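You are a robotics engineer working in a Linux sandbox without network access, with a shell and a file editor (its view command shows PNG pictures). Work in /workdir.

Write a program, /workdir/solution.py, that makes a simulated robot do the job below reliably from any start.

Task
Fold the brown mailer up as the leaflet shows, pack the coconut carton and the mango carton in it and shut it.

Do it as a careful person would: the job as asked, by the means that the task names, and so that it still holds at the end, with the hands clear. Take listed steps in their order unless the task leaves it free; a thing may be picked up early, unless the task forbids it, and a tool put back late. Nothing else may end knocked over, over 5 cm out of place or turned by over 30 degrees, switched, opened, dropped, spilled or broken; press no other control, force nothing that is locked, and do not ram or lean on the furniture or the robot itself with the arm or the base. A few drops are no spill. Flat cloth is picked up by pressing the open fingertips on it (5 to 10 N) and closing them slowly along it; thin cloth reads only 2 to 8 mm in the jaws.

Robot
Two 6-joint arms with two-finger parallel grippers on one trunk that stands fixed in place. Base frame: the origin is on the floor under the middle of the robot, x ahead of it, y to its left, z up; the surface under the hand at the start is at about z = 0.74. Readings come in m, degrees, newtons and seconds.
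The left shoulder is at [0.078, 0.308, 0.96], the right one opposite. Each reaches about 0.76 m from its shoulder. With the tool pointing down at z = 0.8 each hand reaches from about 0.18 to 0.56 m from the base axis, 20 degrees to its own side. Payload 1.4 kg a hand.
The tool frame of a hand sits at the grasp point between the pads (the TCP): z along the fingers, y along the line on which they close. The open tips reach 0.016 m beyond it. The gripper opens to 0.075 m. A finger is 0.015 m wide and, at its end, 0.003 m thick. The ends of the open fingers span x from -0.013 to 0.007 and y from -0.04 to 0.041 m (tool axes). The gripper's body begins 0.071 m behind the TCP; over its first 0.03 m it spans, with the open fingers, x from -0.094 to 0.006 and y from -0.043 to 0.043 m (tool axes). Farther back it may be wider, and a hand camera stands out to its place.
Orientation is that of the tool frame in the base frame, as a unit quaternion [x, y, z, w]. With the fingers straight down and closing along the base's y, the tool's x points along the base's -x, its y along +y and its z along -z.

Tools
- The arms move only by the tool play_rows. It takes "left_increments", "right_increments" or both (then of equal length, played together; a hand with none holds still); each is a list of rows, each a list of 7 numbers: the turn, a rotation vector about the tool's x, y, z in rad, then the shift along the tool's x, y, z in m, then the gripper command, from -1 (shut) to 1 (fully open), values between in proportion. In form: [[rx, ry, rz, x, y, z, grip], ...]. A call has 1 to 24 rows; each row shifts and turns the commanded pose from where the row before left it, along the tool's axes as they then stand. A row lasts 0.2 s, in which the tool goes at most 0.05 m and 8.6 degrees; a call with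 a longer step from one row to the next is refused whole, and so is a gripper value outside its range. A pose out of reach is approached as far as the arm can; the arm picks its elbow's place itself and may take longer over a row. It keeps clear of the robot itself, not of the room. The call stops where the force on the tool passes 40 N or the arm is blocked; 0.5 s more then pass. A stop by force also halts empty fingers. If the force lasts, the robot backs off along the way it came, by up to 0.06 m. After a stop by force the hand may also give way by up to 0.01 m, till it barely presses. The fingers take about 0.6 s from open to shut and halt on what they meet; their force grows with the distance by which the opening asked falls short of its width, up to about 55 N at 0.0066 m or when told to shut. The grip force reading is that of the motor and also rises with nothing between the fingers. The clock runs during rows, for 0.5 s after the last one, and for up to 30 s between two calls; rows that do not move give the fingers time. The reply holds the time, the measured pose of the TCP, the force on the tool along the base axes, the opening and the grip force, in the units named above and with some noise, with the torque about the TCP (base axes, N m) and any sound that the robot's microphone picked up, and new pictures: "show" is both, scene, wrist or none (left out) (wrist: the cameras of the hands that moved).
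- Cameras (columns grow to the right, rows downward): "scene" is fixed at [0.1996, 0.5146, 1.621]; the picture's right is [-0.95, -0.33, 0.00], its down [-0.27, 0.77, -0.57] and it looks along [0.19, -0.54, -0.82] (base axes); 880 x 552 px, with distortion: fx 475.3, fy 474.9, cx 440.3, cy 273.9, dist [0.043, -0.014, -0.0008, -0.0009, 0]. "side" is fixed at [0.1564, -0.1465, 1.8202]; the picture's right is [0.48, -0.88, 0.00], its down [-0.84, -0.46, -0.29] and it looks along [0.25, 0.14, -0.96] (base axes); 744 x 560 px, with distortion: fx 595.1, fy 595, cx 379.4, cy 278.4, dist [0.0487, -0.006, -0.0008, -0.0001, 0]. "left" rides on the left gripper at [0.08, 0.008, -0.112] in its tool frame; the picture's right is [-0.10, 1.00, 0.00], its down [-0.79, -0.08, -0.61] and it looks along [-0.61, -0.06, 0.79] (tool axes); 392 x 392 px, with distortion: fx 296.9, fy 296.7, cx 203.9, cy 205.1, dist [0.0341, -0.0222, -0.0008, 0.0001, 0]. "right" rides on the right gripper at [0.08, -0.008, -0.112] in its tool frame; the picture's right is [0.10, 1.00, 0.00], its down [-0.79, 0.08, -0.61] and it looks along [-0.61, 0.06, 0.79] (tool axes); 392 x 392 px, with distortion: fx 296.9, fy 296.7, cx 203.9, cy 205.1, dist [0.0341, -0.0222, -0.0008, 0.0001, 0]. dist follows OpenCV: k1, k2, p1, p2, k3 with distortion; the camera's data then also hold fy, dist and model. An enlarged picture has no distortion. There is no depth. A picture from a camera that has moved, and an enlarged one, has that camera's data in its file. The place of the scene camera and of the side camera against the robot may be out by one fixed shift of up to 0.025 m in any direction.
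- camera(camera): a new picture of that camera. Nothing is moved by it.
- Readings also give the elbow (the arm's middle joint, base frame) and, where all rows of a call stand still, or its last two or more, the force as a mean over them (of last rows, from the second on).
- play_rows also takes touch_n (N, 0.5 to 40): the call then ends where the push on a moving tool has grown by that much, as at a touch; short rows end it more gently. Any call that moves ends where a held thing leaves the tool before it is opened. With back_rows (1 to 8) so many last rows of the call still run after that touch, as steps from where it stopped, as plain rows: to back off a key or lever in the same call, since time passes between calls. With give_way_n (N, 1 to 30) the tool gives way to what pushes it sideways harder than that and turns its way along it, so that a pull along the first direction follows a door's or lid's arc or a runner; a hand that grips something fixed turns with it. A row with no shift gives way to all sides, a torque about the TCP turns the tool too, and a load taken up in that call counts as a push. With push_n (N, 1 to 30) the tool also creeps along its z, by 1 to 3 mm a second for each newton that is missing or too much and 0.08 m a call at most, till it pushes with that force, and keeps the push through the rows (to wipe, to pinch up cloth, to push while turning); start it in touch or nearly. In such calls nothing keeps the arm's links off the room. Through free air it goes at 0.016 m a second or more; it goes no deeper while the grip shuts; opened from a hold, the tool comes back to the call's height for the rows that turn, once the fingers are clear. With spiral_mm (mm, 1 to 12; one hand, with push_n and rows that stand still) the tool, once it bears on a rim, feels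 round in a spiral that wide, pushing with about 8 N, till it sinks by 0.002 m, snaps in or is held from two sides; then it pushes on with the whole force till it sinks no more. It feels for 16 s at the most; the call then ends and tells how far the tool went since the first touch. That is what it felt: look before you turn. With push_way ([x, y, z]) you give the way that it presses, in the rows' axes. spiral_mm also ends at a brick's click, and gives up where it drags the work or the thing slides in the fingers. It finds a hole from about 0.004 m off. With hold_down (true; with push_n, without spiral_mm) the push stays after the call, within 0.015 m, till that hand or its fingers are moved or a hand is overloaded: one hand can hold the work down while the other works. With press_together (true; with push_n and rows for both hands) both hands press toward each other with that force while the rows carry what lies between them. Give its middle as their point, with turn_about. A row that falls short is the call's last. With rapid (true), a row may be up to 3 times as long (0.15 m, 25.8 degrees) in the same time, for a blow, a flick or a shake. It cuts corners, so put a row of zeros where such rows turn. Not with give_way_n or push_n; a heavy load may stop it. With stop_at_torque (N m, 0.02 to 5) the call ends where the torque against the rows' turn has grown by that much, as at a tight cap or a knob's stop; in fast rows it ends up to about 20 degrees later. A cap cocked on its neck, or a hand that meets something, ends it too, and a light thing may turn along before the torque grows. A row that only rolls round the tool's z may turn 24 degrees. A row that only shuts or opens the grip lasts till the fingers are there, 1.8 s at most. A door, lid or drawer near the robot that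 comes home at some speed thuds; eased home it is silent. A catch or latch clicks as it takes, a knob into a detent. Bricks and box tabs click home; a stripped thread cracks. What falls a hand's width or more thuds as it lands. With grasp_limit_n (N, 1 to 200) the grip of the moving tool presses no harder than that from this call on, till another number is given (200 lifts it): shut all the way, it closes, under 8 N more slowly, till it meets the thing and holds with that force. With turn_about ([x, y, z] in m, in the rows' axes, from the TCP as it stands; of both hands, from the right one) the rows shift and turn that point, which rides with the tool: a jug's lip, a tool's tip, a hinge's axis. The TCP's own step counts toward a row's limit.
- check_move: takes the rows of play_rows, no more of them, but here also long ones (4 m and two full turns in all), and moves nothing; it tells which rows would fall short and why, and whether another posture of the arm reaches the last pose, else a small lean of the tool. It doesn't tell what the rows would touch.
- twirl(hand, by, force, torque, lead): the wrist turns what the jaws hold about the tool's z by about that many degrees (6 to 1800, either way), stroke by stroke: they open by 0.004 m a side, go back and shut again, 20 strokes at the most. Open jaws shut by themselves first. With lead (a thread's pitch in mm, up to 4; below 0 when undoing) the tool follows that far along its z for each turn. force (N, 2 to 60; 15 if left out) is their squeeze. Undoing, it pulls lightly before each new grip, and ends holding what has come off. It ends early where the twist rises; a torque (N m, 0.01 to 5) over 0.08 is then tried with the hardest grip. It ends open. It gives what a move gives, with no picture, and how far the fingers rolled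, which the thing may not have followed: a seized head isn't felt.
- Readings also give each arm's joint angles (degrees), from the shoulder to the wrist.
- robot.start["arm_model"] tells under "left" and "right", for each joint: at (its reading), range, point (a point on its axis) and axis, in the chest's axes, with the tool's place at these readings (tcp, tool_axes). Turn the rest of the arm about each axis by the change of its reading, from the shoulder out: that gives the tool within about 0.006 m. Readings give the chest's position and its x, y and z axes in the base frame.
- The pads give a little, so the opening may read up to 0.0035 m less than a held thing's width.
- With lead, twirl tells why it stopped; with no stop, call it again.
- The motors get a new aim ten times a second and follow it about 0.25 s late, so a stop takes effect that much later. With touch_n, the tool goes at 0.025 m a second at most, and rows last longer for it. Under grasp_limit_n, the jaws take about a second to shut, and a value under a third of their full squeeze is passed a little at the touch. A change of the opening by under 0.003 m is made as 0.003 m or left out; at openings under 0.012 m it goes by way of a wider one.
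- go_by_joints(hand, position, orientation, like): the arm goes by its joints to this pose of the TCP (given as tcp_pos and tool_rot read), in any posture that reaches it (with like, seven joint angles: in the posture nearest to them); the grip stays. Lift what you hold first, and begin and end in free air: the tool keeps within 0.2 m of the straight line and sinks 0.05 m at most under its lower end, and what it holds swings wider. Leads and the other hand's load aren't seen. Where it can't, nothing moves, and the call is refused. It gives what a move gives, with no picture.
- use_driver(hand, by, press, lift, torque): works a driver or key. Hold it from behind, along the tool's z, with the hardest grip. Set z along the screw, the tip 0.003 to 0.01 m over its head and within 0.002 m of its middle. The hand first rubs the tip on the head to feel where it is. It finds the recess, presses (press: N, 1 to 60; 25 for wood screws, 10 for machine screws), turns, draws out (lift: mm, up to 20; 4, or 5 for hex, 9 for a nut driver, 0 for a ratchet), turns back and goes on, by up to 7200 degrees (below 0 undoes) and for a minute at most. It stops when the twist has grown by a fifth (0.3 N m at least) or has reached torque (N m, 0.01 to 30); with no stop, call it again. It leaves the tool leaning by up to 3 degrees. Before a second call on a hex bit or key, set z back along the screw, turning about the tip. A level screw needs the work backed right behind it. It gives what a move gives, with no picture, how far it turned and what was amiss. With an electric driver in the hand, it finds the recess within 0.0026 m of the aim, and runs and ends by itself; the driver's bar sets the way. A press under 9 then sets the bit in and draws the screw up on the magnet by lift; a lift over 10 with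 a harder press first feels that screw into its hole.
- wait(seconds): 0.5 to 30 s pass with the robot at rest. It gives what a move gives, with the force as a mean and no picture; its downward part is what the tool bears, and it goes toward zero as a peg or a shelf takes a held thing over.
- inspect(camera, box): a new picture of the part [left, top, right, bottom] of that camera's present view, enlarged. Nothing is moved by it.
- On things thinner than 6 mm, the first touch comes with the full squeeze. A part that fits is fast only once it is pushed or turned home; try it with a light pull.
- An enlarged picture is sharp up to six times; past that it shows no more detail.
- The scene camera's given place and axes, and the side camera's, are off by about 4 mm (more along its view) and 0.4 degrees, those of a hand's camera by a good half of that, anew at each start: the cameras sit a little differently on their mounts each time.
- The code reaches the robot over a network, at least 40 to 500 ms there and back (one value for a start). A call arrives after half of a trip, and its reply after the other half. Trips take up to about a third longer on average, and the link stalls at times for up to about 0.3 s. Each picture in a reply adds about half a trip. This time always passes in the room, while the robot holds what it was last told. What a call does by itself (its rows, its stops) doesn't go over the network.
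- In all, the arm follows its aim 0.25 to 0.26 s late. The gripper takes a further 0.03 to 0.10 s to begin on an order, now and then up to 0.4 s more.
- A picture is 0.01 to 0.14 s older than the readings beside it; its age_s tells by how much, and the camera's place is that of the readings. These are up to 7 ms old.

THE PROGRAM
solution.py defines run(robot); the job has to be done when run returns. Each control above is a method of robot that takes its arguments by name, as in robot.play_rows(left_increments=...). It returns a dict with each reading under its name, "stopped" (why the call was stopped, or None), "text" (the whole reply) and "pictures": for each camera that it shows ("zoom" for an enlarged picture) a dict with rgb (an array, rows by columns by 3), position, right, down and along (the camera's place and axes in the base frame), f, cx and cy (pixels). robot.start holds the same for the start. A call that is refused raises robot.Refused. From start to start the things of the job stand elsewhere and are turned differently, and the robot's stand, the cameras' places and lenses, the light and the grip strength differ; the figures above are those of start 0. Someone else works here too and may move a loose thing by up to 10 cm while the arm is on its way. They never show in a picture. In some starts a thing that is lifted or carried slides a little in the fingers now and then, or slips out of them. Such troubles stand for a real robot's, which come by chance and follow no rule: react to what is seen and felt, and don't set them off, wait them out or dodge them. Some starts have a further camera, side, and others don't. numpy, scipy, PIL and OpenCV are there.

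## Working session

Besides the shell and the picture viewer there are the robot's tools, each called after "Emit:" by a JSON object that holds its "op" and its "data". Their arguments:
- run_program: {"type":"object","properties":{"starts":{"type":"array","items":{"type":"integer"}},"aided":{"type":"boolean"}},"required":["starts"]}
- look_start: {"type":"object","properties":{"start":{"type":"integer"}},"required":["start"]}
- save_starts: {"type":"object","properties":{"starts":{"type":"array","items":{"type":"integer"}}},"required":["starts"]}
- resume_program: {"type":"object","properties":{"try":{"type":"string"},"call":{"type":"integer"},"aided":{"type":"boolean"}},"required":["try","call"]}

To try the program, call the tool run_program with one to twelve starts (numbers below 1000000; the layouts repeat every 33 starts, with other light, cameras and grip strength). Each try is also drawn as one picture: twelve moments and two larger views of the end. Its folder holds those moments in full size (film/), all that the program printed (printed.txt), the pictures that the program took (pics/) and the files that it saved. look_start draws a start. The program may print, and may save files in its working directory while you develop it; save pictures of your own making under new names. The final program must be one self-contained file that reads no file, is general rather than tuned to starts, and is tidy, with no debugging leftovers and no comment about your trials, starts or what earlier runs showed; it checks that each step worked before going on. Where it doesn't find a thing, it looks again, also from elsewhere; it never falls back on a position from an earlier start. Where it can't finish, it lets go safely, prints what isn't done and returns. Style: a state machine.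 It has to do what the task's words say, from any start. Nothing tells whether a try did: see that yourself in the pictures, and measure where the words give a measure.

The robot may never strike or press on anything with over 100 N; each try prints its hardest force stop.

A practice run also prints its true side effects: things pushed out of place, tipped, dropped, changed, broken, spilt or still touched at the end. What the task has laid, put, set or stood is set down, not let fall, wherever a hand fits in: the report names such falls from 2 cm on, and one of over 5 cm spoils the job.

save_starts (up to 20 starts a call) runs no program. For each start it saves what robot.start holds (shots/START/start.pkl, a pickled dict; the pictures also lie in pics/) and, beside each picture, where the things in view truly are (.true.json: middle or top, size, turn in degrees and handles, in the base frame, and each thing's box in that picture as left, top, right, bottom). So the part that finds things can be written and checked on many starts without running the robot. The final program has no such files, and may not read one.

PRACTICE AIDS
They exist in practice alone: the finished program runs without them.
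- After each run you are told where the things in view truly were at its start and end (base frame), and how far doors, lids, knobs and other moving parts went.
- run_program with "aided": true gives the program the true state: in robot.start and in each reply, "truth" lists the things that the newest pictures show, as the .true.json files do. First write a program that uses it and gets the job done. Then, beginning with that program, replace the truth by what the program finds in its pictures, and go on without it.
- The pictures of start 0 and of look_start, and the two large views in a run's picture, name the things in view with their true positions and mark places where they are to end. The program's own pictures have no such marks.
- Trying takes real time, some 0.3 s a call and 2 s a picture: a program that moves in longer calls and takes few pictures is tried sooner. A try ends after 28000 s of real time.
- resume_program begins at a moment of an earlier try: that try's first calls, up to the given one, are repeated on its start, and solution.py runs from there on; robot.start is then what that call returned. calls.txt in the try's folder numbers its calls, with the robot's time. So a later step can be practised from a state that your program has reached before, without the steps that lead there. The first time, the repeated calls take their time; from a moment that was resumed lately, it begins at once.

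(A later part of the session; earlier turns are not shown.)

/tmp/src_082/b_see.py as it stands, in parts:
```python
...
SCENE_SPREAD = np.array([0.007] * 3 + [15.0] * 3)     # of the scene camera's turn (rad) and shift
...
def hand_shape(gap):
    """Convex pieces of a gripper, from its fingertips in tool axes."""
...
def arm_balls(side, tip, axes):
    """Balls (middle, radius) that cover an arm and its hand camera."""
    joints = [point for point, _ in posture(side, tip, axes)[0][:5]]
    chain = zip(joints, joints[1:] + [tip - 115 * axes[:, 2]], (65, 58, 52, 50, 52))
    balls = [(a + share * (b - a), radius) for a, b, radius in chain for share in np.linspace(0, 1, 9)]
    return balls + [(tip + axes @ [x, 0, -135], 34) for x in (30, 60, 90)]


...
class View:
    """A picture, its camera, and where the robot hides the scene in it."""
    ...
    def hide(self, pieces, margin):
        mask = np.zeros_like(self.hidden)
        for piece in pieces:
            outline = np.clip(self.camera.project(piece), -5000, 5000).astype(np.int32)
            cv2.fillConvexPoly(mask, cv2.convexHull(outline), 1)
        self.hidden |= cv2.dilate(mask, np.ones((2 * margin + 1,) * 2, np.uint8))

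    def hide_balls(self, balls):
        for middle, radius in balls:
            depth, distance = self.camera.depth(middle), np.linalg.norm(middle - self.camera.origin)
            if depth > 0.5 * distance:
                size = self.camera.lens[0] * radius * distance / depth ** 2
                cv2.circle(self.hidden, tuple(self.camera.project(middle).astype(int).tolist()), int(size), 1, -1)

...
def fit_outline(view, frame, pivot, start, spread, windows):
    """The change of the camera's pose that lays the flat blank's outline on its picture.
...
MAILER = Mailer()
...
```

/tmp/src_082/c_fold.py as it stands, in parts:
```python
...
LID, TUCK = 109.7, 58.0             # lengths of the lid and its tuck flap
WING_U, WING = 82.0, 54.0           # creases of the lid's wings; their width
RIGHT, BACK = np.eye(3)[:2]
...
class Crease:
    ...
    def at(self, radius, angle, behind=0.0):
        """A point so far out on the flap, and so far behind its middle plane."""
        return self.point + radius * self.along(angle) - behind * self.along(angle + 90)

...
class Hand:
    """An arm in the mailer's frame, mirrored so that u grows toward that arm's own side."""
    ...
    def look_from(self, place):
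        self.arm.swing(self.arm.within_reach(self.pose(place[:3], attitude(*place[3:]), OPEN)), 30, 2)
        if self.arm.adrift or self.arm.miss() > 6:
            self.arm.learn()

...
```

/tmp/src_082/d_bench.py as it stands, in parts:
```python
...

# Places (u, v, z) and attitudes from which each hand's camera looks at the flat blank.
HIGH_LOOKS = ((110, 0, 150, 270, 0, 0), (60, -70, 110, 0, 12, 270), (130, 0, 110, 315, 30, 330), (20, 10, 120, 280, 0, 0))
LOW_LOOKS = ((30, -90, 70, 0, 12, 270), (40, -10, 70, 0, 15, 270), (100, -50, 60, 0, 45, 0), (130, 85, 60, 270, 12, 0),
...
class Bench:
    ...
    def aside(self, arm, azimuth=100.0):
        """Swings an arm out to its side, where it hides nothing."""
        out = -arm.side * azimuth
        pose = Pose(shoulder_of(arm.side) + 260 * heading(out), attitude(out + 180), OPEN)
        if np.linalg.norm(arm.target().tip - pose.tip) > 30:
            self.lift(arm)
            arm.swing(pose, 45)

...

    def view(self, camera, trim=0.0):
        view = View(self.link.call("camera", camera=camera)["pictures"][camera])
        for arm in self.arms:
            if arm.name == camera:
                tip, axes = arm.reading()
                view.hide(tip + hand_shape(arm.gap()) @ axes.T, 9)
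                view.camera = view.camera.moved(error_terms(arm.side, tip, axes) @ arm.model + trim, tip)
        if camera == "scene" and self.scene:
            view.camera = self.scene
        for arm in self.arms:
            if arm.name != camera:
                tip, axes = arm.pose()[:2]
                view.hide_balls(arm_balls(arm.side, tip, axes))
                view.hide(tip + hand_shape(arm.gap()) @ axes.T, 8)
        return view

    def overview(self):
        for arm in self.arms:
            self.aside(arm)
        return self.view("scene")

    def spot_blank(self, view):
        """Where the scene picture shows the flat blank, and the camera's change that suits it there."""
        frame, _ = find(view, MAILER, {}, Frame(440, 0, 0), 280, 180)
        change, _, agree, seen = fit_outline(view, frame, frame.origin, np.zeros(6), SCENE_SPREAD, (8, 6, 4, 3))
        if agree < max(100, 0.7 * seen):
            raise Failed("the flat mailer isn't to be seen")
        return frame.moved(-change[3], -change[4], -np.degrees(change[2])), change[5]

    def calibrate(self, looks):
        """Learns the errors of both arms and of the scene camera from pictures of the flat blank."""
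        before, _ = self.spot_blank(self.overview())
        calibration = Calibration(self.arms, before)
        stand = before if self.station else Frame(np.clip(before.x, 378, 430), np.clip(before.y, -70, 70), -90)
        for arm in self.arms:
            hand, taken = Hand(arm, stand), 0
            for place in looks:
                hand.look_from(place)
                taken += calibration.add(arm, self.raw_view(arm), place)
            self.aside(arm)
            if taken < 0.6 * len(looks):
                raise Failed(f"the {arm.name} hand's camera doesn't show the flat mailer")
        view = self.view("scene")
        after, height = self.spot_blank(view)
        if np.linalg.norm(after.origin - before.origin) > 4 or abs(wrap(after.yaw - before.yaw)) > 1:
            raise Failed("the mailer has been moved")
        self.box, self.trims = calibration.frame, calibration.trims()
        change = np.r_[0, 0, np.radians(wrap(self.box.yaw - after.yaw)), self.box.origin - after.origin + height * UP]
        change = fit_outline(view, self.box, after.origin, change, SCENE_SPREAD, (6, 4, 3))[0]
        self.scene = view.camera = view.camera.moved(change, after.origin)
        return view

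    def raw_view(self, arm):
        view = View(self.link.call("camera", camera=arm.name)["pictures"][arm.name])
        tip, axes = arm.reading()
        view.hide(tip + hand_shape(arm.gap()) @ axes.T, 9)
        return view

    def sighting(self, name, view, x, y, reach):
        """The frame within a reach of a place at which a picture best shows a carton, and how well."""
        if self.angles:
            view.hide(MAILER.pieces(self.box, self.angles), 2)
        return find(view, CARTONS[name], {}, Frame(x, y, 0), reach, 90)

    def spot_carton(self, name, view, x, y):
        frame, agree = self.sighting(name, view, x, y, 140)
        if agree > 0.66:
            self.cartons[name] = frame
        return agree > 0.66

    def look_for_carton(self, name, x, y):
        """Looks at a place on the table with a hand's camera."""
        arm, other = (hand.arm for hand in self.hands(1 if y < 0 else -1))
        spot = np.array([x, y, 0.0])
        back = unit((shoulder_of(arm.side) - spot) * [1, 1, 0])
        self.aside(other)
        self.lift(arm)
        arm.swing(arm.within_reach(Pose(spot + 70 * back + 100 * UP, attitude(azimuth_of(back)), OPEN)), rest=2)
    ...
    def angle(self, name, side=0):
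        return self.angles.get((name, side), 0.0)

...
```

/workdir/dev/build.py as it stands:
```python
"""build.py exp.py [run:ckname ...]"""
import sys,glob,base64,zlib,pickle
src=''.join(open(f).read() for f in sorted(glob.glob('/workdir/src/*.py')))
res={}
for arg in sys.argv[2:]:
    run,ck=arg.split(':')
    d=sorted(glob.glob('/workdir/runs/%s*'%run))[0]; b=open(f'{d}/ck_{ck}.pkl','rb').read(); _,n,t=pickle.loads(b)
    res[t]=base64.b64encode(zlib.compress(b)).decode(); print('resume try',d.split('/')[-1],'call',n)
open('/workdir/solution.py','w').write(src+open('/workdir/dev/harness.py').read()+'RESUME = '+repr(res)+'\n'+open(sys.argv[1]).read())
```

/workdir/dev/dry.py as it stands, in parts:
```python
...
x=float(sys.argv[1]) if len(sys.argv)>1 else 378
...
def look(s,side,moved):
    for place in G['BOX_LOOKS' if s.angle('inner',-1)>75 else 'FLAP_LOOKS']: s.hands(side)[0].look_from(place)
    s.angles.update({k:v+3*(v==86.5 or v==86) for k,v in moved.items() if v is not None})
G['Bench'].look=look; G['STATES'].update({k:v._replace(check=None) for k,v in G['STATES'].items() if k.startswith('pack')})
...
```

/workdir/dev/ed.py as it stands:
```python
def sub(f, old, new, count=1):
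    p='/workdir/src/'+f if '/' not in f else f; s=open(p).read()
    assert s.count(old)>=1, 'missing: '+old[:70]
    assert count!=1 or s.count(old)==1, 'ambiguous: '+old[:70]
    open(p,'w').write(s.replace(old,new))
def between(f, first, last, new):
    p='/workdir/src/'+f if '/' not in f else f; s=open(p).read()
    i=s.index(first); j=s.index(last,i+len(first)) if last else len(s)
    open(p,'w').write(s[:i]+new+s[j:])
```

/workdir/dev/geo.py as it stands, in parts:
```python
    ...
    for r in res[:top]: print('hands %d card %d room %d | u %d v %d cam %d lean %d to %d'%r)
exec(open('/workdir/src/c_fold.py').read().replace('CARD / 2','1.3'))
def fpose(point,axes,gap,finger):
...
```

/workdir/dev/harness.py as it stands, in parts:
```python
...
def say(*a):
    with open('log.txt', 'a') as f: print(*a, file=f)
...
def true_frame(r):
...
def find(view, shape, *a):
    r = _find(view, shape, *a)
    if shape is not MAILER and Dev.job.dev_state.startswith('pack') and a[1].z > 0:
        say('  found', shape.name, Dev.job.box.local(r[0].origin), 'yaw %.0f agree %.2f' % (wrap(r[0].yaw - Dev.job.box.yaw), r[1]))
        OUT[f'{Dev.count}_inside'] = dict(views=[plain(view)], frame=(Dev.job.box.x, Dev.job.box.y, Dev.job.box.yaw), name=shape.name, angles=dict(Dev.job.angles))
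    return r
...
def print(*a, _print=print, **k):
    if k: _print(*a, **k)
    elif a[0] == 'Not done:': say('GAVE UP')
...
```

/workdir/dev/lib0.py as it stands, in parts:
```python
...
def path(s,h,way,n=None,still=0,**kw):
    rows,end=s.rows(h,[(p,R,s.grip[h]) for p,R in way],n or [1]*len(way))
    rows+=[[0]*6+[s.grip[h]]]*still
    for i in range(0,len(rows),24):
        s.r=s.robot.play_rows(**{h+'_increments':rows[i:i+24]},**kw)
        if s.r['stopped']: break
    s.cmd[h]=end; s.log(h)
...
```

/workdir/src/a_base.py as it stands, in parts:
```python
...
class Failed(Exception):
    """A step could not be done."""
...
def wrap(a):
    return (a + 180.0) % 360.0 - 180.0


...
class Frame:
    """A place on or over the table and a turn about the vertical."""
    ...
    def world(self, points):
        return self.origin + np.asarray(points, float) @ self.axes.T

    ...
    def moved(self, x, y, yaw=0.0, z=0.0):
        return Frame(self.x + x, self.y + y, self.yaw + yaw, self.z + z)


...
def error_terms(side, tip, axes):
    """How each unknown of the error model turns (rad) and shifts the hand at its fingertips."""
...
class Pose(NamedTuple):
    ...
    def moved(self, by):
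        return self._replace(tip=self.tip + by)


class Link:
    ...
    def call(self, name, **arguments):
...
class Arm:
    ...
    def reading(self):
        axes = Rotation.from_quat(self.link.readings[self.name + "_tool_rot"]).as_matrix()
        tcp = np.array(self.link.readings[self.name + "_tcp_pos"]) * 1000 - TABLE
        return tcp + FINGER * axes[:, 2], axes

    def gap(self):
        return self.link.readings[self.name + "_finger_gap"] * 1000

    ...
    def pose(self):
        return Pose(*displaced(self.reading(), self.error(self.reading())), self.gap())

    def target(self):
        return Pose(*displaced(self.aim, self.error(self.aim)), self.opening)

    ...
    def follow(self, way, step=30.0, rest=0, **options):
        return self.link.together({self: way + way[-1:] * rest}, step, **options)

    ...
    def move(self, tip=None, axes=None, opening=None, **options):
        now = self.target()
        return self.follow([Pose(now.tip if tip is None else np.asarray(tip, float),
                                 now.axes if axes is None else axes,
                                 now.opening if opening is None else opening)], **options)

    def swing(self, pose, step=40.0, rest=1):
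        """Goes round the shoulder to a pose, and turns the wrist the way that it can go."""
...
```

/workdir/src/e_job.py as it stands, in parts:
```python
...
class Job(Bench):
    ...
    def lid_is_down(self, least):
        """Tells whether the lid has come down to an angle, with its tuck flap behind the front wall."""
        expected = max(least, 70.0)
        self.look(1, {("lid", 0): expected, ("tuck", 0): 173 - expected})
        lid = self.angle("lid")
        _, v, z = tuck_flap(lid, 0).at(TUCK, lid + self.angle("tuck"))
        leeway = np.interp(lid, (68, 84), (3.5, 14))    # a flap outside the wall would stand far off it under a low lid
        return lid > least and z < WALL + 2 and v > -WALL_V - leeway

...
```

```bash
cd /workdir && cat src/a_base.py
```

```text
"""Fold a roll-end mailer from its flat blank, pack two cartons in it and shut it.

Lengths are in mm and angles in degrees. "World" is the base frame with z counted
from the table top. The mailer's own frame has u to its right, v toward its lid, z up.
"""
from collections import Counter
from contextlib import suppress
from functools import partial
from typing import Callable, NamedTuple

import cv2
import numpy as np
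from scipy.ndimage import map_coordinates
from scipy.optimize import least_squares
from scipy.spatial import cKDTree
from scipy.spatial.transform import Rotation

TABLE = np.array([0.0, 0.0, 740.0])
UP = np.array([0.0, 0.0, 1.0])
FINGER = 16.0           # fingertips beyond the TCP
OPEN = 75.0             # widest opening of the jaws


class Failed(Exception):
    """A step could not be done."""


class Blocked(Failed):
    """A hand was stopped on its way."""


# ---------------------------------------------------------------- geometry

def sind(a):
    return np.sin(np.radians(a))


def cosd(a):
    return np.cos(np.radians(a))


def wrap(a):
    return (a + 180.0) % 360.0 - 180.0


def unit(v):
    v = np.asarray(v, float)
    return v / np.linalg.norm(v)


def rotation(vector):
    return Rotation.from_rotvec(vector).as_matrix()


def rotvec(matrix):
    return Rotation.from_matrix(matrix).as_rotvec()


def spin(axis, angle):
    return rotation(unit(axis) * np.radians(angle))


def heading(azimuth):
    return np.array([cosd(azimuth), sind(azimuth), 0.0])


def azimuth_of(vector):
    return np.degrees(np.arctan2(vector[1], vector[0]))


def attitude(camera, lean=0.0, toward=0.0):
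    """Tool axes: fingers down with the hand's camera at one azimuth, then leant toward another."""
    x = heading(camera)
    upright = np.stack([x, np.cross(-UP, x), -UP], axis=1)
    return spin(heading(toward + 90), lean) @ upright


class Frame:
    """A place on or over the table and a turn about the vertical."""

    def __init__(self, x, y, yaw, z=0.0):
        self.x, self.y, self.yaw, self.z = float(x), float(y), float(wrap(yaw)), float(z)
        self.origin = np.array([self.x, self.y, self.z])
        self.axes = spin(UP, yaw)

    def world(self, points):
        return self.origin + np.asarray(points, float) @ self.axes.T

    def local(self, points):
        return (np.asarray(points, float) - self.origin) @ self.axes

    def moved(self, x, y, yaw=0.0, z=0.0):
        return Frame(self.x + x, self.y + y, self.yaw + yaw, self.z + z)


# ---------------------------------------------------------------- arms

JOINT_RANGE = np.array([[-148, 173], [-88, 118], [2, 175], [-88, 88], [2, 178], [-118, 118]], float)
JOINT_FRICTION = np.radians([0.1, 0.2, 0.15, 0.5, 0.35, 0.5])
JOINT_STIFFNESS = np.array([350, 500, 500, 17, 11, 8.0])    # N m per rad
STIFFNESS = 1.8         # N per mm that a hand is commanded into the table
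LINK_MASS = (1.0, 0.9, 0.45, 0.35, 0.7)
LENS = np.array([80.0, 0.0, -128.0])    # hand camera from the fingertips, tool axes
# Spread of the unknowns in an arm's error model: joint offsets, sag of four joints under
# their load, shift and tilt of the arm's mount, turn and shift of the camera's mount.
ARM_SPREAD = np.array([0.05] * 6 + [0.002, 0.002, 0.015, 0.02] + [10, 6, 5] + [0.012] * 2
                      + [0.006] * 3 + [2.0] * 3)
ARM_TERMS = 15
HAND_CORNERS = np.array([(x, y, z) for x, y, z in ((6, 46, -78), (-94, 46, -78), (-94, 46, -117), (104, 22, -124),
                                                   (104, 22, -154), (76, 22, -124)) for y in (y, -y)], float)
SLAB_CORNER = np.array([165.0, 132.0])      # front and top of the slab that carries the arms
WEIGHTS = np.array([200, 200, 200, 1, 1, 1])    # of a pose's turn against its shift


def shoulder_of(side):
    return np.array([60.0, -300.0 * side, 220.0])


def posture(side, tip, axes):
    """The joints (point, axis) of an arm that holds this pose, and its room to the nearest limit."""
    upper, fore = 264.0, 252.2
    base = shoulder_of(side)
    along = axes[:, 2]
    wrist = tip - axes @ [44.0, 0.0, 165.7 + FINGER]
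    azimuth = azimuth_of(wrist - base)
    out, across = heading(azimuth), heading(azimuth + 90)

    def ray(angle):
        return out * sind(angle) + UP * cosd(angle)

    pitch = np.degrees(np.arctan2(along @ out, along[2])) % 360
    zero_x = np.cross(across, ray(pitch))
    roll = np.degrees(np.arctan2(axes[:, 0] @ np.cross(along, zero_x), axes[:, 0] @ zero_x))
    shoulder, knuckle = base + 20 * out, wrist - 74 * ray(pitch)
    span = knuckle - shoulder
    reach = np.linalg.norm(span)
    bend = np.degrees(np.arccos(np.clip((reach ** 2 - upper ** 2 - fore ** 2) / (2 * upper * fore), -1, 1)))
    lift = np.degrees(np.arctan2(span @ out, span[2]) - np.arctan2(fore * sind(bend), upper + fore * cosd(bend)))
    angles = np.array([azimuth * side, lift, bend + 13.8, pitch - lift - bend - 13.8,
                       np.degrees(np.arccos(np.clip(along @ across, -1, 1))), roll])
    room = min((angles - JOINT_RANGE[:, 0]).min(), (JOINT_RANGE[:, 1] - angles).min(),
               (upper + fore - reach) / 2)
    joints = [(base, UP), (shoulder, across), (shoulder + upper * ray(lift), across),
              (knuckle, across), (wrist, ray(pitch - 90)), (wrist, along)]
    return joints, room


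def error_terms(side, tip, axes):
    """How each unknown of the error model turns (rad) and shifts the hand at its fingertips."""
    joints, _ = posture(side, tip, axes)

    def twist(point, axis):
        return np.r_[axis, np.cross(axis, tip - point)]

    points = [point for point, _ in joints[1:5]]
    centres = [(a + b) / 2 for a, b in zip(points, points[1:])] + [points[3], points[3] + 70 * axes[:, 2]]
    terms = [twist(*joint) for joint in joints]
    for j in range(1, 5):
        point, axis = joints[j]
        load = sum(np.cross(c - point, -9.8e-3 * m * UP) @ axis
                   for m, c in list(zip(LINK_MASS, centres))[j - 1:])
        terms.append(terms[j] * load)
    terms += [np.r_[0, 0, 0, e] for e in np.eye(3)]
    terms += [twist(joints[0][0], e) for e in np.eye(3)[:2]]
    terms += [twist(tip + axes @ LENS, e) for e in axes.T]
    terms += [np.r_[0, 0, 0, e] for e in axes.T]
    return np.array(terms).T


def slab_room(tip, axes):
    return ((tip + HAND_CORNERS @ axes.T)[:, ::2] - SLAB_CORNER).max(axis=1).min()


def joint_steps(side, pose, change):
    """The joints' turns that make a small change of a pose; damped, for an arm near full stretch."""
    joints = WEIGHTS[:, None] * error_terms(side, *pose)[:, :6]
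    return np.linalg.solve(joints.T @ joints + 50 * np.eye(6), joints.T @ (WEIGHTS * change))


def difference(pose, other):
    """The turn (rad) and shift that take one pose (tip, axes) to another."""
    return np.r_[rotvec(other[1] @ pose[1].T), other[0] - pose[0]]


def displaced(pose, change):
    return pose[0] + change[3:], rotation(change[:3]) @ pose[1]


class Pose(NamedTuple):
    """A hand's fingertips, axes and opening, and how far the load that it exerts bends each joint."""
    tip: np.ndarray
    axes: np.ndarray
    opening: float = 0.0
    strain: np.ndarray = np.zeros(6)

    def moved(self, by):
        return self._replace(tip=self.tip + by)


class Link:
    """The robot, its arms and its latest readings."""

    def __init__(self, robot):
        self.robot = robot
        self.readings = dict(robot.start)
        self.arms = [Arm(self, "left"), Arm(self, "right")]
        self.clicks = 0

    def call(self, name, **arguments):
        try:
            reply = getattr(self.robot, name)(**arguments)
        except self.robot.Refused as refusal:
            raise Failed(str(refusal)) from refusal
        self.readings.update(reply)
        self.clicks += sum(line.count("click") for line in reply["text"].splitlines() if line.startswith("heard"))
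        return reply

    def play(self, rows, **options):
        """Plays each arm's rows together; tells why they fell short, if they did so without a blow."""
        for first in range(0, len(next(iter(rows.values()))), 24):
            reply = self.call("play_rows", **options,
                              **{arm.name + "_increments": each[first:first + 24] for arm, each in rows.items()})
            blocked = reply["stopped"] and "left the tool" not in reply["stopped"]
            if reply["stopped"] or any(arm.name + " hand out of reach" in reply["text"] for arm in rows):
                for arm in self.arms:
                    arm.adrift = True
                    if blocked or arm in rows:
                        arm.stay()
                if blocked:
                    raise Blocked(reply["stopped"].split("(the")[0])
                return reply["stopped"] or "out of reach"
        return None

    def together(self, ways, step, **options):
        """Takes both arms through their poses in step; where card only slides between the jaws, they go on."""
        for _ in range(4):
            rows = {arm: [] for arm in ways}
            for poses in zip(*ways.values()):
                count = max(arm.row_count(pose, step) for arm, pose in zip(ways, poses))
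                for arm, pose in zip(ways, poses):
                    rows[arm] += arm.rows([pose], step, count)
            stop = self.play(rows, **options)
            if not stop or "left the tool" not in stop:
                break
            arm, way = next(iter(ways.items()))
            done = int(np.argmin([np.linalg.norm(difference(pose, arm.pose()) * WEIGHTS) for pose in way]))
            ways = {arm: way[done:] for arm, way in ways.items()}
        return stop


class Arm:
    """One arm, moved by the true place of the point between its fingertips.

    The aim is the pose that it should read. The pose sent leads the aim by what each soft
    joint loses: a steady part, learnt in free air, its friction, and its strain under a load."""

    def __init__(self, link, name):
        self.link, self.name = link, name
        self.side = 1 if name == "right" else -1
        self.model = np.zeros(len(ARM_SPREAD))
        self.steady, self.friction, self.strain = np.zeros((3, 6))
        self.aim = self.sent = self.reading()
        self.opening, self.adrift = self.gap(), False

    def reading(self):
        axes = Rotation.from_quat(self.link.readings[self.name + "_tool_rot"]).as_matrix()
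        tcp = np.array(self.link.readings[self.name + "_tcp_pos"]) * 1000 - TABLE
        return tcp + FINGER * axes[:, 2], axes

    def gap(self):
        return self.link.readings[self.name + "_finger_gap"] * 1000

    def force(self):
        return np.array(self.link.readings[self.name + "_contact_force"])

    def error(self, pose):
        return error_terms(self.side, *pose[:2])[:, :ARM_TERMS] @ self.model[:ARM_TERMS]

    def as_read(self, pose):
        read = pose
        for _ in range(4):
            read = displaced(pose, -self.error(read))
        return read

    def pose(self):
        return Pose(*displaced(self.reading(), self.error(self.reading())), self.gap())

    def target(self):
        return Pose(*displaced(self.aim, self.error(self.aim)), self.opening)

    def exerting(self, pose, force, at=(0.0, 0.0, 0.0)):
        """The pose with a force exerted at a point of the hand, given in its axes from the fingertips."""
        wrench = np.r_[np.cross(pose.axes @ at, force), force] / 1000
        return pose._replace(strain=wrench @ error_terms(self.side, *pose[:2])[:, :6] / JOINT_STIFFNESS)

    def room(self, pose):
        """How far a pose keeps the joints from their limits and the hand from the robot's slab."""
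        read = displaced(pose, -self.error(pose))
        return min(posture(self.side, *read)[1], slab_room(*read))

    def within_reach(self, pose):
        """The pose, drawn in toward the shoulder as far as it has to be."""
        inward = unit((shoulder_of(self.side) - pose.tip) * [1, 1, 0])
        return next((pose.moved(by * inward) for by in range(0, 200, 10) if self.room(pose.moved(by * inward)) > 7), pose)

    def clear_of_slab(self, pose):
        """The pose, tilted about its fingertips as far as the hand has to keep off the robot's slab."""
        if slab_room(*pose[:2]) > 35:
            return pose
        error = self.error(pose)
        for _ in range(14):
            if min(slab_room(*pose[:2]), slab_room(*displaced(pose, -error))) < 7:
                pose = pose._replace(axes=spin([0, 1, 0], 1) @ pose.axes)
        return pose

    def stay(self):
        """Takes the pose where the arm has stopped as its aim. The robot then keeps only a little of the load."""
        self.aim = self.sent = self.reading()
        bent = np.linalg.norm(error_terms(self.side, *self.aim)[3:, :6] @ self.strain)
        self.strain = self.strain / max(1.0, bent / 10)
        self.steady = -self.friction - self.strain

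    def stay_on_line(self, aim, sent, way, beyond=0.0):
        """The robot has ended a move along a line by itself, with its command so far beyond the hand."""
        tip = self.reading()[0]
        self.aim = aim[0] + way * ((tip - aim[0]) @ way), aim[1]
        self.sent = sent[0] + way * ((tip - sent[0]) @ way + beyond), sent[1]
        self.steady = joint_steps(self.side, self.aim, difference(self.aim, self.sent)) - self.friction - self.strain

    def lead(self, step):
        self.friction = np.clip(self.friction + 6 * step, -JOINT_FRICTION, JOINT_FRICTION)

    def miss(self):
        return np.linalg.norm(self.reading()[0] - self.aim[0])

    def correction(self, most):
        """The joints' turns that take the hand toward its aim, by so many mm at most."""
        step = joint_steps(self.side, self.aim, difference(self.reading(), self.aim))
        step *= min(0.85, most / (self.miss() + 1e-6))
        self.lead(step)
        return step

    def anchor(self):
        """Rows only add to the robot's own record of the pose sent. A stop alters that; this sets it outright."""
        tip, axes = self.sent
        with suppress(Failed):
            self.link.call("go_by_joints", hand=self.name, position=((tip - FINGER * axes[:, 2] + TABLE) / 1000).tolist(),
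                           orientation=Rotation.from_matrix(axes).as_quat().tolist(),
                           like=list(self.link.readings[self.name + "_joint angles"]))
            self.adrift = False

    def learn(self, most=25.0):
        """In free air, takes what the hand misses its aim by into the steady part of the lead."""
        if self.adrift:
            self.anchor()
        self.steady = self.steady + self.correction(most)

    def row(self, aim):
        joints = error_terms(self.side, *aim)[:, :6]
        self.lead(joint_steps(self.side, aim, difference(self.aim, aim)))
        change = difference(self.sent, displaced(aim, joints @ (self.steady + self.friction + self.strain)))
        change /= max(1.0, np.linalg.norm(change[:3]) / 0.145, np.linalg.norm(change[3:]) / 47)
        (tip, axes), (next_tip, next_axes) = self.sent, displaced(self.sent, change)
        self.aim, self.sent = aim, (next_tip, next_axes)
        shift = axes.T @ (next_tip - tip - FINGER * (next_axes[:, 2] - axes[:, 2])) / 1000
        grip = np.clip(2 * self.opening / OPEN - 1, -1, 1)
        return [float(value) for value in (*rotvec(axes.T @ next_axes), *shift, grip)]

    def row_count(self, pose, step):
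        change, bend = difference(self.target(), pose), pose.strain - self.strain
        size = max(np.linalg.norm(change[3:]) / step, np.linalg.norm(change[:3]) / 0.12,
                   np.abs(bend * [600, 600, 400, 200, 150, 50]).max() / step)
        return int(size + 0.999) or 1

    def rows(self, way, step, count=None):
        """Rows through the poses of a way, at most step mm each."""
        rows = []
        for pose in way:
            last, parts = self.target()._replace(strain=self.strain), count or self.row_count(pose, step)
            for share in np.arange(1, parts + 1) / parts:
                self.opening = last.opening + share * (pose.opening - last.opening)
                self.strain = last.strain + share * (pose.strain - last.strain)
                rows.append(self.row(self.as_read(displaced(last, share * difference(last, pose)))))
        return rows

    def rest_rows(self, count):
        return [self.row(self.aim) for _ in range(count)]

    def play(self, rows, **options):
        return self.link.play({self: rows}, **options)

    def follow(self, way, step=30.0, rest=0, **options):
        return self.link.together({self: way + way[-1:] * rest}, step, **options)

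    def stroke(self, way, parts, step=8.0, **options):
        """Follows a way against a flap, and between its parts makes up for what the hand falls behind."""
        behind = np.zeros(6)
        for part in np.array_split(np.arange(len(way)), min(parts, len(way))):
            if part[0]:
                behind = behind + self.correction(6.0)
            self.follow([way[k]._replace(strain=way[k].strain + behind) for k in part], step, **options)

    def move(self, tip=None, axes=None, opening=None, **options):
        now = self.target()
        return self.follow([Pose(now.tip if tip is None else np.asarray(tip, float),
                                 now.axes if axes is None else axes,
                                 now.opening if opening is None else opening)], **options)

    def swing(self, pose, step=40.0, rest=1):
        """Goes round the shoulder to a pose, and turns the wrist the way that it can go."""
        def polar(tip, axes, opening, _):
            x, y, z = tip - shoulder_of(self.side)
            azimuth = azimuth_of((x, y))
            return np.r_[azimuth, np.hypot(x, y), z, opening, rotvec(attitude(azimuth + 180).T @ axes)]

        first, last = polar(*self.target()), polar(*pose)
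        parts = int(abs(last - first)[0] / 20 + np.linalg.norm((last - first)[4:]))
        return self.follow([Pose(shoulder_of(self.side) + radius * heading(azimuth) + z * UP,
                                 attitude(azimuth + 180) @ rotation(turn), opening)
                            for azimuth, radius, z, opening, *turn in np.linspace(first, last, parts + 2)[1:-1]] + [pose],
                           step, rest)

    def shift(self, by, **options):
        return self.move(self.target().tip + by, **options)

    def grip(self, opening, rest=3, **options):
        """Moves the fingers alone."""
        return self.follow([self.target()._replace(opening=opening, strain=self.strain)], rest=rest, **options)

    def settle(self, within=1.2):
        """Corrects a small miss; a larger one that stays means that something is in the way."""
        steady, least = self.steady.copy(), self.miss()
        for _ in range(3):
            if self.miss() < within and np.linalg.norm(difference(self.reading(), self.aim)[:3]) < 0.015:
                return
            self.learn(4.0)
            self.play(self.rest_rows(2))
            least = min(least, self.miss())
        if self.miss() > 6 and least > 4:
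            self.steady = steady
            raise Blocked(f"something is in the {self.name} hand's way")

    def hold_down(self, force):
        steady = self.steady
        self.play(self.rest_rows(5), push_n=force, hold_down=True, push_way=(-self.sent[1][2]).tolist())
        self.stay_on_line(self.aim, self.sent, -UP, force / STIFFNESS)
        self.steady, self.strain = steady, self.strain + self.steady - steady
```

```bash
cd /workdir && python - <<'E'
import sys; sys.path.insert(0,'dev')
from ed import *
sub('e_job.py','''at(TUCK, lid + self.angle("tuck"))
        leeway''','''at(TUCK, lid + min(self.angle("tuck"), 120))
        leeway''')
sub('/workdir/dev/dry.py','v+3*(v==86.5 or v==86)','v+3*(k[0]=="lid" and v>80)')
E
python dev/build.py /tmp/none.py && python dev/dry.py | tail -4
cat src/*.py > /tmp/clean.py; python - <<'E'
import ast,re,collections
s=open('/tmp/clean.py').read(); t=ast.parse(s)
names=collections.Counter(re.findall(r'[A-Za-z_]\w*',s))
defs=[n.name for n in ast.walk(t) if isinstance(n,(ast.FunctionDef,ast.ClassDef))]
tops=[x.id for n in t.body if isinstance(n,ast.Assign) for tt in n.targets for x in ast.walk(tt) if isinstance(x,ast.Name)]
print('unused',[d for d in defs+tops if names[d]<2 and not d.startswith('__')])
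attrs=collections.Counter(n.attr for n in ast.walk(t) if isinstance(n,ast.Attribute) and isinstance(n.ctx,ast.Load))
print('methods never called',[f.name for c in t.body if isinstance(c,ast.ClassDef) for f in c.body if isinstance(f,ast.FunctionDef) and not attrs[f.name] and not f.name.startswith('__')])
print('attrs stored only',{n.attr for n in ast.walk(t) if isinstance(n,ast.Attribute) and isinstance(n.ctx,ast.Store) and not attrs[n.attr]})
for f in ast.walk(t):
    if isinstance(f,ast.FunctionDef):
        used={n.id for n in ast.walk(f) if isinstance(n,ast.Name) and isinstance(n.ctx,ast.Load)}
        un=[a.arg for a in f.args.args if a.arg not in used and a.arg not in('self','_','cls')]+[n.id for n in ast.walk(f) if isinstance(n,ast.Name) and isinstance(n.ctx,ast.Store) and n.id not in used and n.id!='_']
        if un: print(f.name,un)
print('longest',max(map(len,s.split('\n'))),'lines',s.count('\n'), 'over120',sum(len(l)>120 for l in s.split('\n')))
E
python -m pyflakes /tmp/clean.py 2>&1 | head; grep -n "\.move(\|\.hide(\|\.axes()\|\.z\b" /tmp/clean.py | cut -c1-140 | head -30
```

```text
25 step back #389 856s
DONE 874s 

calls 384 time 887
unused ['WING']
methods never called []
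attrs stored only set()
layout ['angles']
longest 135 lines 2103 over120 33
python3.13: No module named pyflakes
82:        self.x, self.y, self.yaw, self.z = float(x), float(y), float(wrap(yaw)), float(z)
83:        self.origin = np.array([self.x, self.y, self.z])
93:        return Frame(self.x + x, self.y + y, self.yaw + yaw, self.z + z)
424:        return self.move(self.target().tip + by, **options)
838:            ground = eye - rays * (eye[2] - frame.z) / rays[:, 2:] - frame.origin
1114:        self.go(crease.at(length + 14, 0, -18), self.axes(), SPAN, crease.out, step=12)
1216:                view.hide(tip + hand_shape(arm.gap()) @ axes.T, 9)
1224:                view.hide(tip + hand_shape(arm.gap()) @ axes.T, 8)
1266:        view.hide(tip + hand_shape(arm.gap()) @ axes.T, 9)
1272:            view.hide(MAILER.pieces(self.box, self.angles), 2)
1307:        view.hide(MAILER.pieces(self.box), 6)
1310:            view.hide(shape.pieces(self.cartons[name]), 6)
```

```bash
cd /workdir && cp -r src /tmp/src_083pre && python - <<'E'
import sys; sys.path.insert(0,'dev')
from ed import *
sub('c_fold.py','''WING_U, WING = 82.0, 54.0           # creases of the lid's wings; their width''','''WING_U = 82.0                       # creases of the lid's wings''')
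sub('a_base.py','''    """A place on or over the table and a turn about the vertical."""

    def __init__(self, x, y, yaw, z=0.0):
        self.x, self.y, self.yaw, self.z = float(x), float(y), float(wrap(yaw)), float(z)
        self.origin = np.array([self.x, self.y, self.z])''','''    """A place on the table and a turn about the vertical."""

    def __init__(self, x, y, yaw):
        self.x, self.y, self.yaw = float(x), float(y), float(wrap(yaw))
        self.origin = np.array([self.x, self.y, 0.0])''')
sub('a_base.py','''    def moved(self, x, y, yaw=0.0, z=0.0):
        return Frame(self.x + x, self.y + y, self.yaw + yaw, self.z + z)''','''    def moved(self, x, y, yaw=0.0):
        return Frame(self.x + x, self.y + y, self.yaw + yaw)''')
sub('b_see.py','eye - rays * (eye[2] - frame.z) / rays[:, 2:]','eye - rays * eye[2] / rays[:, 2:]')
between('a_base.py','    def move(self, tip=None','    def swing(','')
sub('a_base.py','''        return self.move(self.target().tip + by, **options)''','''        return self.follow([self.target().moved(by)], **options)''')
between('d_bench.py','    def raw_view(self, arm):','    def sighting(','')
between('d_bench.py','    def view(self, camera, trim=0.0):','    def overview(','''    def raw_view(self, arm):
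        """A picture from a hand's camera, in the place where the readings put it."""
        view = View(self.link.call("camera", camera=arm.name)["pictures"][arm.name])
        tip, axes = arm.reading()
        view.hide(tip + hand_shape(arm.gap()) @ axes.T, 9)
        return view

    def view(self, camera, trim=0.0):
        """A picture with its camera's place corrected, and with the robot masked in it."""
        if camera == "scene":
            view = View(self.link.call("camera", camera=camera)["pictures"][camera])
            view.camera = self.scene or view.camera
        for arm in self.arms:
            if arm.name == camera:
                view = self.raw_view(arm)
                tip, axes = arm.reading()
                view.camera = view.camera.moved(error_terms(arm.side, tip, axes) @ arm.model + trim, tip)
        for arm in self.arms:
            if arm.name != camera:
                tip, axes = arm.pose()[:2]
                view.hide_balls(arm_balls(arm.side, tip, axes))
                view.hide(tip + hand_shape(arm.gap()) @ axes.T, 8)
        return view

''')
between('d_bench.py','    def spot_blank(self, view):','    def calibrate(','''    def blank_sightings(self, view):
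        """Where the scene picture seems to show the flat blank; then the same near where each hand's camera sees it."""
        yield find(view, MAILER, {}, MIDDLE, 280, 180)[0]
        for arm in self.arms:
            Hand(arm, MIDDLE).look_from(TABLE_LOOK)
            frame, _ = find(self.view(arm.name), MAILER, {}, MIDDLE, 280, 180)
            self.aside(arm)
            yield find(view, MAILER, {}, frame, 50, 10)[0]

    def spot_blank(self, view):
        """Where the scene picture shows the flat blank, and the height that suits it there."""
        for frame in self.blank_sightings(view):
            change, _, agree, seen = fit_outline(view, frame, frame.origin, np.zeros(6), SCENE_SPREAD, (8, 6, 4, 3))
            if agree >= max(100, 0.7 * seen):
                return frame.moved(-change[3], -change[4], -np.degrees(change[2])), change[5]
        raise Failed("the flat mailer isn't to be seen")

''')
sub('d_bench.py','''# Places (u, v, z) and attitudes from which each hand's camera looks at the flat blank.
''','''MIDDLE = Frame(440, 0, -90)         # of the table before the robot
# Places (u, v, z) and attitudes from which each hand's camera looks over the table, and at the flat blank.
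TABLE_LOOK = (90, -70, 260, 305, 0, 0)
''')
sub('/workdir/dev/harness.py',"startswith('pack') and a[1].z > 0:","startswith('packXX'):")
E
cat > /tmp/e_hand.py <<'E'
def experiment(job):
    view = job.overview()
    t = true_frame(job.link.readings)
    for k, frame in enumerate(job.blank_sightings(view)):
        say('sighting', k, '%.0f %.0f %.0f' % (frame.x, frame.y, frame.yaw), 'truth %.0f %.0f %.0f' % (t.x, t.y, t.yaw))
_f2 = find
def find(view, shape, *a):
    r = _f2(view, shape, *a); say('   find %.0f %.0f %.0f a%.2f' % (r[0].x, r[0].y, r[0].yaw, r[1])); return r
E
python dev/build.py /tmp/none.py && python dev/dry.py | tail -3; python dev/build.py /tmp/e_hand.py
python - <<'E'
import sys; sys.path.insert(0,'/workdir/dev')
import numpy as np
G={'__name__':'s'}; exec(''.join(open(f'/workdir/src/{f}.py').read() for f in ('a_base','b_see','c_fold','d_bench')),G)
for side in (1,-1):
    for place in (G['TABLE_LOOK'],(110,-70,240,305,0,0),(130,-70,230,305,0,0)):
        m=np.array([side,1,1.]); B=G['MIDDLE']; ax=G['attitude'](*place[3:]); x,z=B.axes@(m*ax[:,0]),B.axes@(m*ax[:,2]); A=np.stack([x,np.cross(z,x),z],1); tip=B.world(m*place[:3])
        eye=tip+A@G['LENS']; d=A@[-.61,0,.79]; print(side,place,'room %.0f'%G['posture'](side,tip,A)[1],'slab %.0f'%G['slab_room'](tip,A),'looks at',(eye-d*eye[2]/d[2]).round())
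E
```

```text
DONE 874s 

calls 384 time 887
1 (90, -70, 260, 305, 0, 0) room -8 slab 206 looks at [550.  36.  -0.]
1 (110, -70, 240, 305, 0, 0) room -0 slab 186 looks at [537.   7.   0.]
1 (130, -70, 230, 305, 0, 0) room 4 slab 176 looks at [531. -17.   0.]
-1 (90, -70, 260, 305, 0, 0) room -8 slab 206 looks at [550. -36.  -0.]
-1 (110, -70, 240, 305, 0, 0) room -0 slab 186 looks at [537.  -7.   0.]
-1 (130, -70, 230, 305, 0, 0) room 4 slab 176 looks at [531.  17.   0.]
```

```bash
cd /workdir && python - <<'E'
import numpy as np, itertools
G={'__name__':'s'}; exec(''.join(open(f'/workdir/src/{f}.py').read() for f in ('a_base','b_see','c_fold','d_bench')),G)
res=[]; side=1
for place in itertools.product(range(100,301,40),range(-140,41,30),range(180,321,20),range(300,361,15),(0,12,24),(270,315,0)):
    m=np.array([side,1,1.]); B=G['MIDDLE']; ax=G['attitude'](*place[3:]); x,z=B.axes@(m*ax[:,0]),B.axes@(m*ax[:,2]); A=np.stack([x,np.cross(z,x),z],1); tip=B.world(m*place[:3])
    eye=tip+A@G['LENS']; d=A@[-.61,0,.79]; at=eye-d*eye[2]/d[2]
    if np.hypot(at[0]-420,at[1]+30)<45:
        room=G['posture'](side,tip,A)[1]
        if room>9: res.append((round(eye[2]),place,round(room),at.round()))
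for r in sorted(res,key=lambda r:-r[0])[:6]: print(r)
E
```

```text
(437, (300, -140, 320, 360, 24, 270), 13, array([442., -11.,   0.]))
(417, (260, -140, 300, 360, 24, 270), 17, array([434.,  12.,   0.]))
(417, (300, -140, 300, 360, 24, 270), 17, array([434., -28.,   0.]))
(417, (300, -110, 300, 360, 24, 270), 20, array([464., -28.,   0.]))
(405, (260, -110, 280, 360, 12, 270), 12, array([390., -20.,  -0.]))
(405, (260, -80, 280, 360, 12, 270), 13, array([420., -20.,  -0.]))
```

```bash
cd /workdir && python - <<'E'
import sys; sys.path.insert(0,'dev')
from ed import *
sub('d_bench.py','TABLE_LOOK = (90, -70, 260, 305, 0, 0)','TABLE_LOOK = (280, -130, 300, 0, 24, 270)')
E
python dev/build.py /tmp/e_hand.py
```

```text
(no output)
```

Emit:
{"op": "run_program", "data": {"starts": [3,12,22,31], "aided": true}}

```text
start 3: the program ran to its end; ended at 43 s after 13 calls; force stops 0; side effects: none; picture: runs/083_start3/film.png
truly, at the start (base frame, m): brown mailer middle [0.466, -0.097, 0.741], turned -122.0 degrees; coconut carton middle [0.612, 0.204, 0.75], turned -109.0 degrees; brown mailer inside top [0.469, -0.099, 0.743], turned -122.0 degrees; mango carton middle [0.536, -0.446, 0.75], turned -73.0 degrees; brown mailer right inner wall middle [0.363, -0.262, 0.741], turned to 0.0 degrees (shut 90.0, open 0.0); brown mailer right wall top middle [0.382, -0.233, 0.741], turned to 0.0 degrees (shut 90.0, open 0.0); brown mailer right outer wall middle [0.4, -0.204, 0.741], turned to -0.0 degrees (shut 90.0, open 0.0); brown mailer right back ear middle [0.479, -0.241, 0.741], turned to 0.0 degrees (shut 90.0, open 0.0); brown mailer right front ear middle [0.331, -0.15, 0.741], turned to -0.0 degrees (shut 90.0, open 0.0)
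truly, at the end (base frame, m): brown mailer middle [0.466, -0.097, 0.741], turned -122.0 degrees; coconut carton middle [0.612, 0.204, 0.75], turned -109.0 degrees; brown mailer inside top [0.469, -0.099, 0.743], turned -122.0 degrees; mango carton middle [0.536, -0.446, 0.75], turned -73.0 degrees
truly, parts that move: brown mailer right inner wall turns from 90 (shut) to 0 (open) degrees: 0 at the start, 0 to 0 on the way, 0 at the end; brown mailer right wall top turns from 90 (shut) to 0 (open) degrees: 0 at the start, 0 to 0 on the way, 0 at the end; brown mailer right outer wall turns from 90 (shut) to 0 (open) degrees: -0 at the start, -0 to -0 on the way, -0 at the end; brown mailer right back ear turns from 90 (shut) to 0 (open) degrees: 0 at the start, 0 to 0 on the way, 0 at the end; brown mailer right front ear turns from 90 (shut) to 0 (open) degrees: -0 at the start, -0 to -0 on the way, -0 at the end; brown mailer left front ear turns from 90 (shut) to 0 (open) degrees: -0 at the start, -0 to -0 on the way, -0 at the end; brown mailer right lid wing turns from 90 (shut) to 0 (open) degrees: 0 at the start, 0 to 0 on the way, 0 at the end; brown mailer front wall turns from 90 (shut) to 0 (open) degrees: 0 at the start, 0 to 0 on the way, 0 at the end

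start 12: the program ran to its end; ended at 42 s after 13 calls; force stops 0; side effects: none; picture: runs/083_start12/film.png
truly, at the start (base frame, m): brown mailer middle [0.41, 0.107, 0.741], turned -118.0 degrees; coconut carton middle [0.473, 0.44, 0.75], turned -79.0 degrees; brown mailer inside top [0.414, 0.105, 0.743], turned -118.0 degrees; mango carton middle [0.486, -0.258, 0.75], turned -156.0 degrees; brown mailer left front ear middle [0.388, 0.249, 0.741], turned to -0.0 degrees (shut 90.0, open 0.0); brown mailer left inner wall middle [0.501, 0.278, 0.741], turned to 0.0 degrees (shut 90.0, open 0.0); brown mailer left wall top middle [0.485, 0.248, 0.741], turned to 0.0 degrees (shut 90.0, open 0.0); brown mailer right inner wall middle [0.319, -0.065, 0.741], turned to 0.0 degrees (shut 90.0, open 0.0)
truly, at the end (base frame, m): brown mailer middle [0.41, 0.107, 0.741], turned -118.0 degrees; coconut carton middle [0.473, 0.44, 0.75], turned -79.0 degrees; brown mailer inside top [0.414, 0.105, 0.743], turned -118.0 degrees; mango carton middle [0.486, -0.258, 0.75], turned -156.0 degrees
truly, parts that move: brown mailer left front ear turns from 90 (shut) to 0 (open) degrees: -0 at the start, -0 to -0 on the way, -0 at the end; brown mailer left inner wall turns from 90 (shut) to 0 (open) degrees: 0 at the start, 0 to 0 on the way, 0 at the end; brown mailer left wall top turns from 90 (shut) to 0 (open) degrees: 0 at the start, 0 to 0 on the way, 0 at the end; brown mailer right inner wall turns from 90 (shut) to 0 (open) degrees: 0 at the start, 0 to 0 on the way, 0 at the end; brown mailer front wall turns from 90 (shut) to 0 (open) degrees: 0 at the start, 0 to 0 on the way, 0 at the end; brown mailer left outer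 wall turns from 90 (shut) to 0 (open) degrees: -0 at the start, -0 to -0 on the way, -0 at the end; brown mailer right front ear turns from 90 (shut) to 0 (open) degrees: -0 at the start, -0 to -0 on the way, -0 at the end; brown mailer left back ear turns from 90 (shut) to 0 (open) degrees: 0 at the start, 0 to 0 on the way, 0 at the end

start 22: the program ran to its end; ended at 39 s after 13 calls; force stops 0; side effects: none; picture: runs/083_start22/film.png
truly, at the start (base frame, m): brown mailer middle [0.429, -0.141, 0.741], turned -90.0 degrees; coconut carton middle [0.544, 0.231, 0.75], turned -156.0 degrees; brown mailer inside top [0.433, -0.141, 0.743], turned -90.0 degrees; mango carton middle [0.567, -0.379, 0.75], turned -150.0 degrees; brown mailer right inner wall middle [0.43, -0.336, 0.741], turned to 0.0 degrees (shut 90.0, open 0.0); brown mailer right front ear middle [0.343, -0.256, 0.741], turned to -0.0 degrees (shut 90.0, open 0.0); brown mailer right wall top middle [0.43, -0.301, 0.741], turned to 0.0 degrees (shut 90.0, open 0.0); brown mailer right outer wall middle [0.43, -0.266, 0.741], turned to -0.0 degrees (shut 90.0, open 0.0)
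truly, at the end (base frame, m): brown mailer middle [0.429, -0.141, 0.741], turned -90.0 degrees; coconut carton middle [0.544, 0.231, 0.75], turned -156.0 degrees; brown mailer inside top [0.433, -0.141, 0.743], turned -90.0 degrees; mango carton middle [0.567, -0.379, 0.75], turned -150.0 degrees
truly, parts that move: brown mailer right inner wall turns from 90 (shut) to 0 (open) degrees: 0 at the start, 0 to 0 on the way, 0 at the end; brown mailer right front ear turns from 90 (shut) to 0 (open) degrees: -0 at the start, -0 to -0 on the way, -0 at the end; brown mailer right wall top turns from 90 (shut) to 0 (open) degrees: 0 at the start, 0 to 0 on the way, 0 at the end; brown mailer right outer wall turns from 90 (shut) to 0 (open) degrees: -0 at the start, -0 to -0 on the way, -0 at the end; brown mailer left inner wall turns from 90 (shut) to 0 (open) degrees: 0 at the start, 0 to 0 on the way, 0 at the end; brown mailer left wall top turns from 90 (shut) to 0 (open) degrees: 0 at the start, 0 to 0 on the way, 0 at the end; brown mailer left front ear turns from 90 (shut) to 0 (open) degrees: -0 at the start, -0 to -0 on the way, -0 at the end; brown mailer front wall turns from 90 (shut) to 0 (open) degrees: 0 at the start, 0 to 0 on the way, 0 at the end

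start 31: the program ran to its end; ended at 39 s after 13 calls; force stops 0; side effects: none; picture: runs/083_start31/film.png
truly, at the start (base frame, m): brown mailer middle [0.518, -0.111, 0.741], turned 113.0 degrees; coconut carton middle [0.409, 0.196, 0.75], turned 2.0 degrees; brown mailer inside top [0.515, -0.112, 0.743], turned 113.0 degrees; mango carton middle [0.509, -0.38, 0.75], turned -157.0 degrees; brown mailer left lid wing middle [0.398, -0.275, 0.741], turned to 0.0 degrees (shut 90.0, open 0.0); brown mailer tuck flap middle [0.281, -0.21, 0.741], turned to -0.0 degrees (shut 90.0, open 0.0); brown mailer left back ear middle [0.483, -0.25, 0.741], turned to 0.0 degrees (shut 90.0, open 0.0); brown mailer lid middle [0.358, -0.178, 0.741], turned to -0.0 degrees (shut 90.0, open 0.0)
truly, at the end (base frame, m): brown mailer middle [0.518, -0.111, 0.741], turned 113.0 degrees; coconut carton middle [0.409, 0.196, 0.75], turned 2.0 degrees; brown mailer inside top [0.515, -0.112, 0.743], turned 113.0 degrees; mango carton middle [0.509, -0.38, 0.75], turned -157.0 degrees
truly, parts that move: brown mailer left lid wing turns from 90 (shut) to 0 (open) degrees: 0 at the start, 0 to 0 on the way, 0 at the end; brown mailer tuck flap turns from 90 (shut) to 0 (open) degrees: -0 at the start, -0 to -0 on the way, -0 at the end; brown mailer left back ear turns from 90 (shut) to 0 (open) degrees: 0 at the start, 0 to 0 on the way, 0 at the end; brown mailer lid turns from 90 (shut) to 0 (open) degrees: -0 at the start, -0 to -0 on the way, -0 at the end; brown mailer right inner wall turns from 90 (shut) to 0 (open) degrees: 0 at the start, 0 to 0 on the way, 0 at the end; brown mailer right wall top turns from 90 (shut) to 0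 (open) degrees: 0 at the start, 0 to 0 on the way, 0 at the end; brown mailer right outer wall turns from 90 (shut) to 0 (open) degrees: -0 at the start, -0 to -0 on the way, -0 at the end; brown mailer back wall turns from 90 (shut) to 0 (open) degrees: -0 at the start, -0 to -0 on the way, -0 at the end
```

```bash
cd /workdir && cat runs/083_start*/log.txt
```

```text
   find 404 122 -118 a0.71
sighting 0 404 122 -118 truth 410 107 -118
   find 408 101 -117 a0.97
   find 404 122 -118 a0.71
sighting 1 404 122 -118 truth 410 107 -118
   find 410 110 -117 a0.94
   find 404 122 -118 a0.71
sighting 2 404 122 -118 truth 410 107 -118
   find 430 -139 -90 a0.98
sighting 0 430 -139 -90 truth 429 -141 -90
   find 418 -137 -91 a0.95
   find 430 -139 -90 a0.98
sighting 1 430 -139 -90 truth 429 -141 -90
   find 447 -149 -90 a0.45
   find 430 -139 -90 a0.98
sighting 2 430 -139 -90 truth 429 -141 -90
   find 470 -106 -121 a0.93
sighting 0 470 -106 -121 truth 466 -97 -122
   find 477 -79 -121 a0.69
   find 470 -106 -121 a0.93
sighting 1 470 -106 -121 truth 466 -97 -122
   find 464 -77 -116 a0.62
   find 470 -106 -121 a0.93
sighting 2 470 -106 -121 truth 466 -97 -122
   find 524 -101 112 a0.69
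sighting 0 524 -101 112 truth 518 -111 113
   find 548 -130 115 a0.53
   find 524 -101 112 a0.70
sighting 1 524 -101 112 truth 518 -111 113
   find 547 -81 110 a0.25
   find 524 -101 112 a0.70
sighting 2 524 -101 112 truth 518 -111 113
```

```bash
cd /workdir && cat src/*.py > solution.py && cp -r src /tmp/src_084 && python -c "import ast;ast.parse(open('solution.py').read())"
```

```text
(no output)
```

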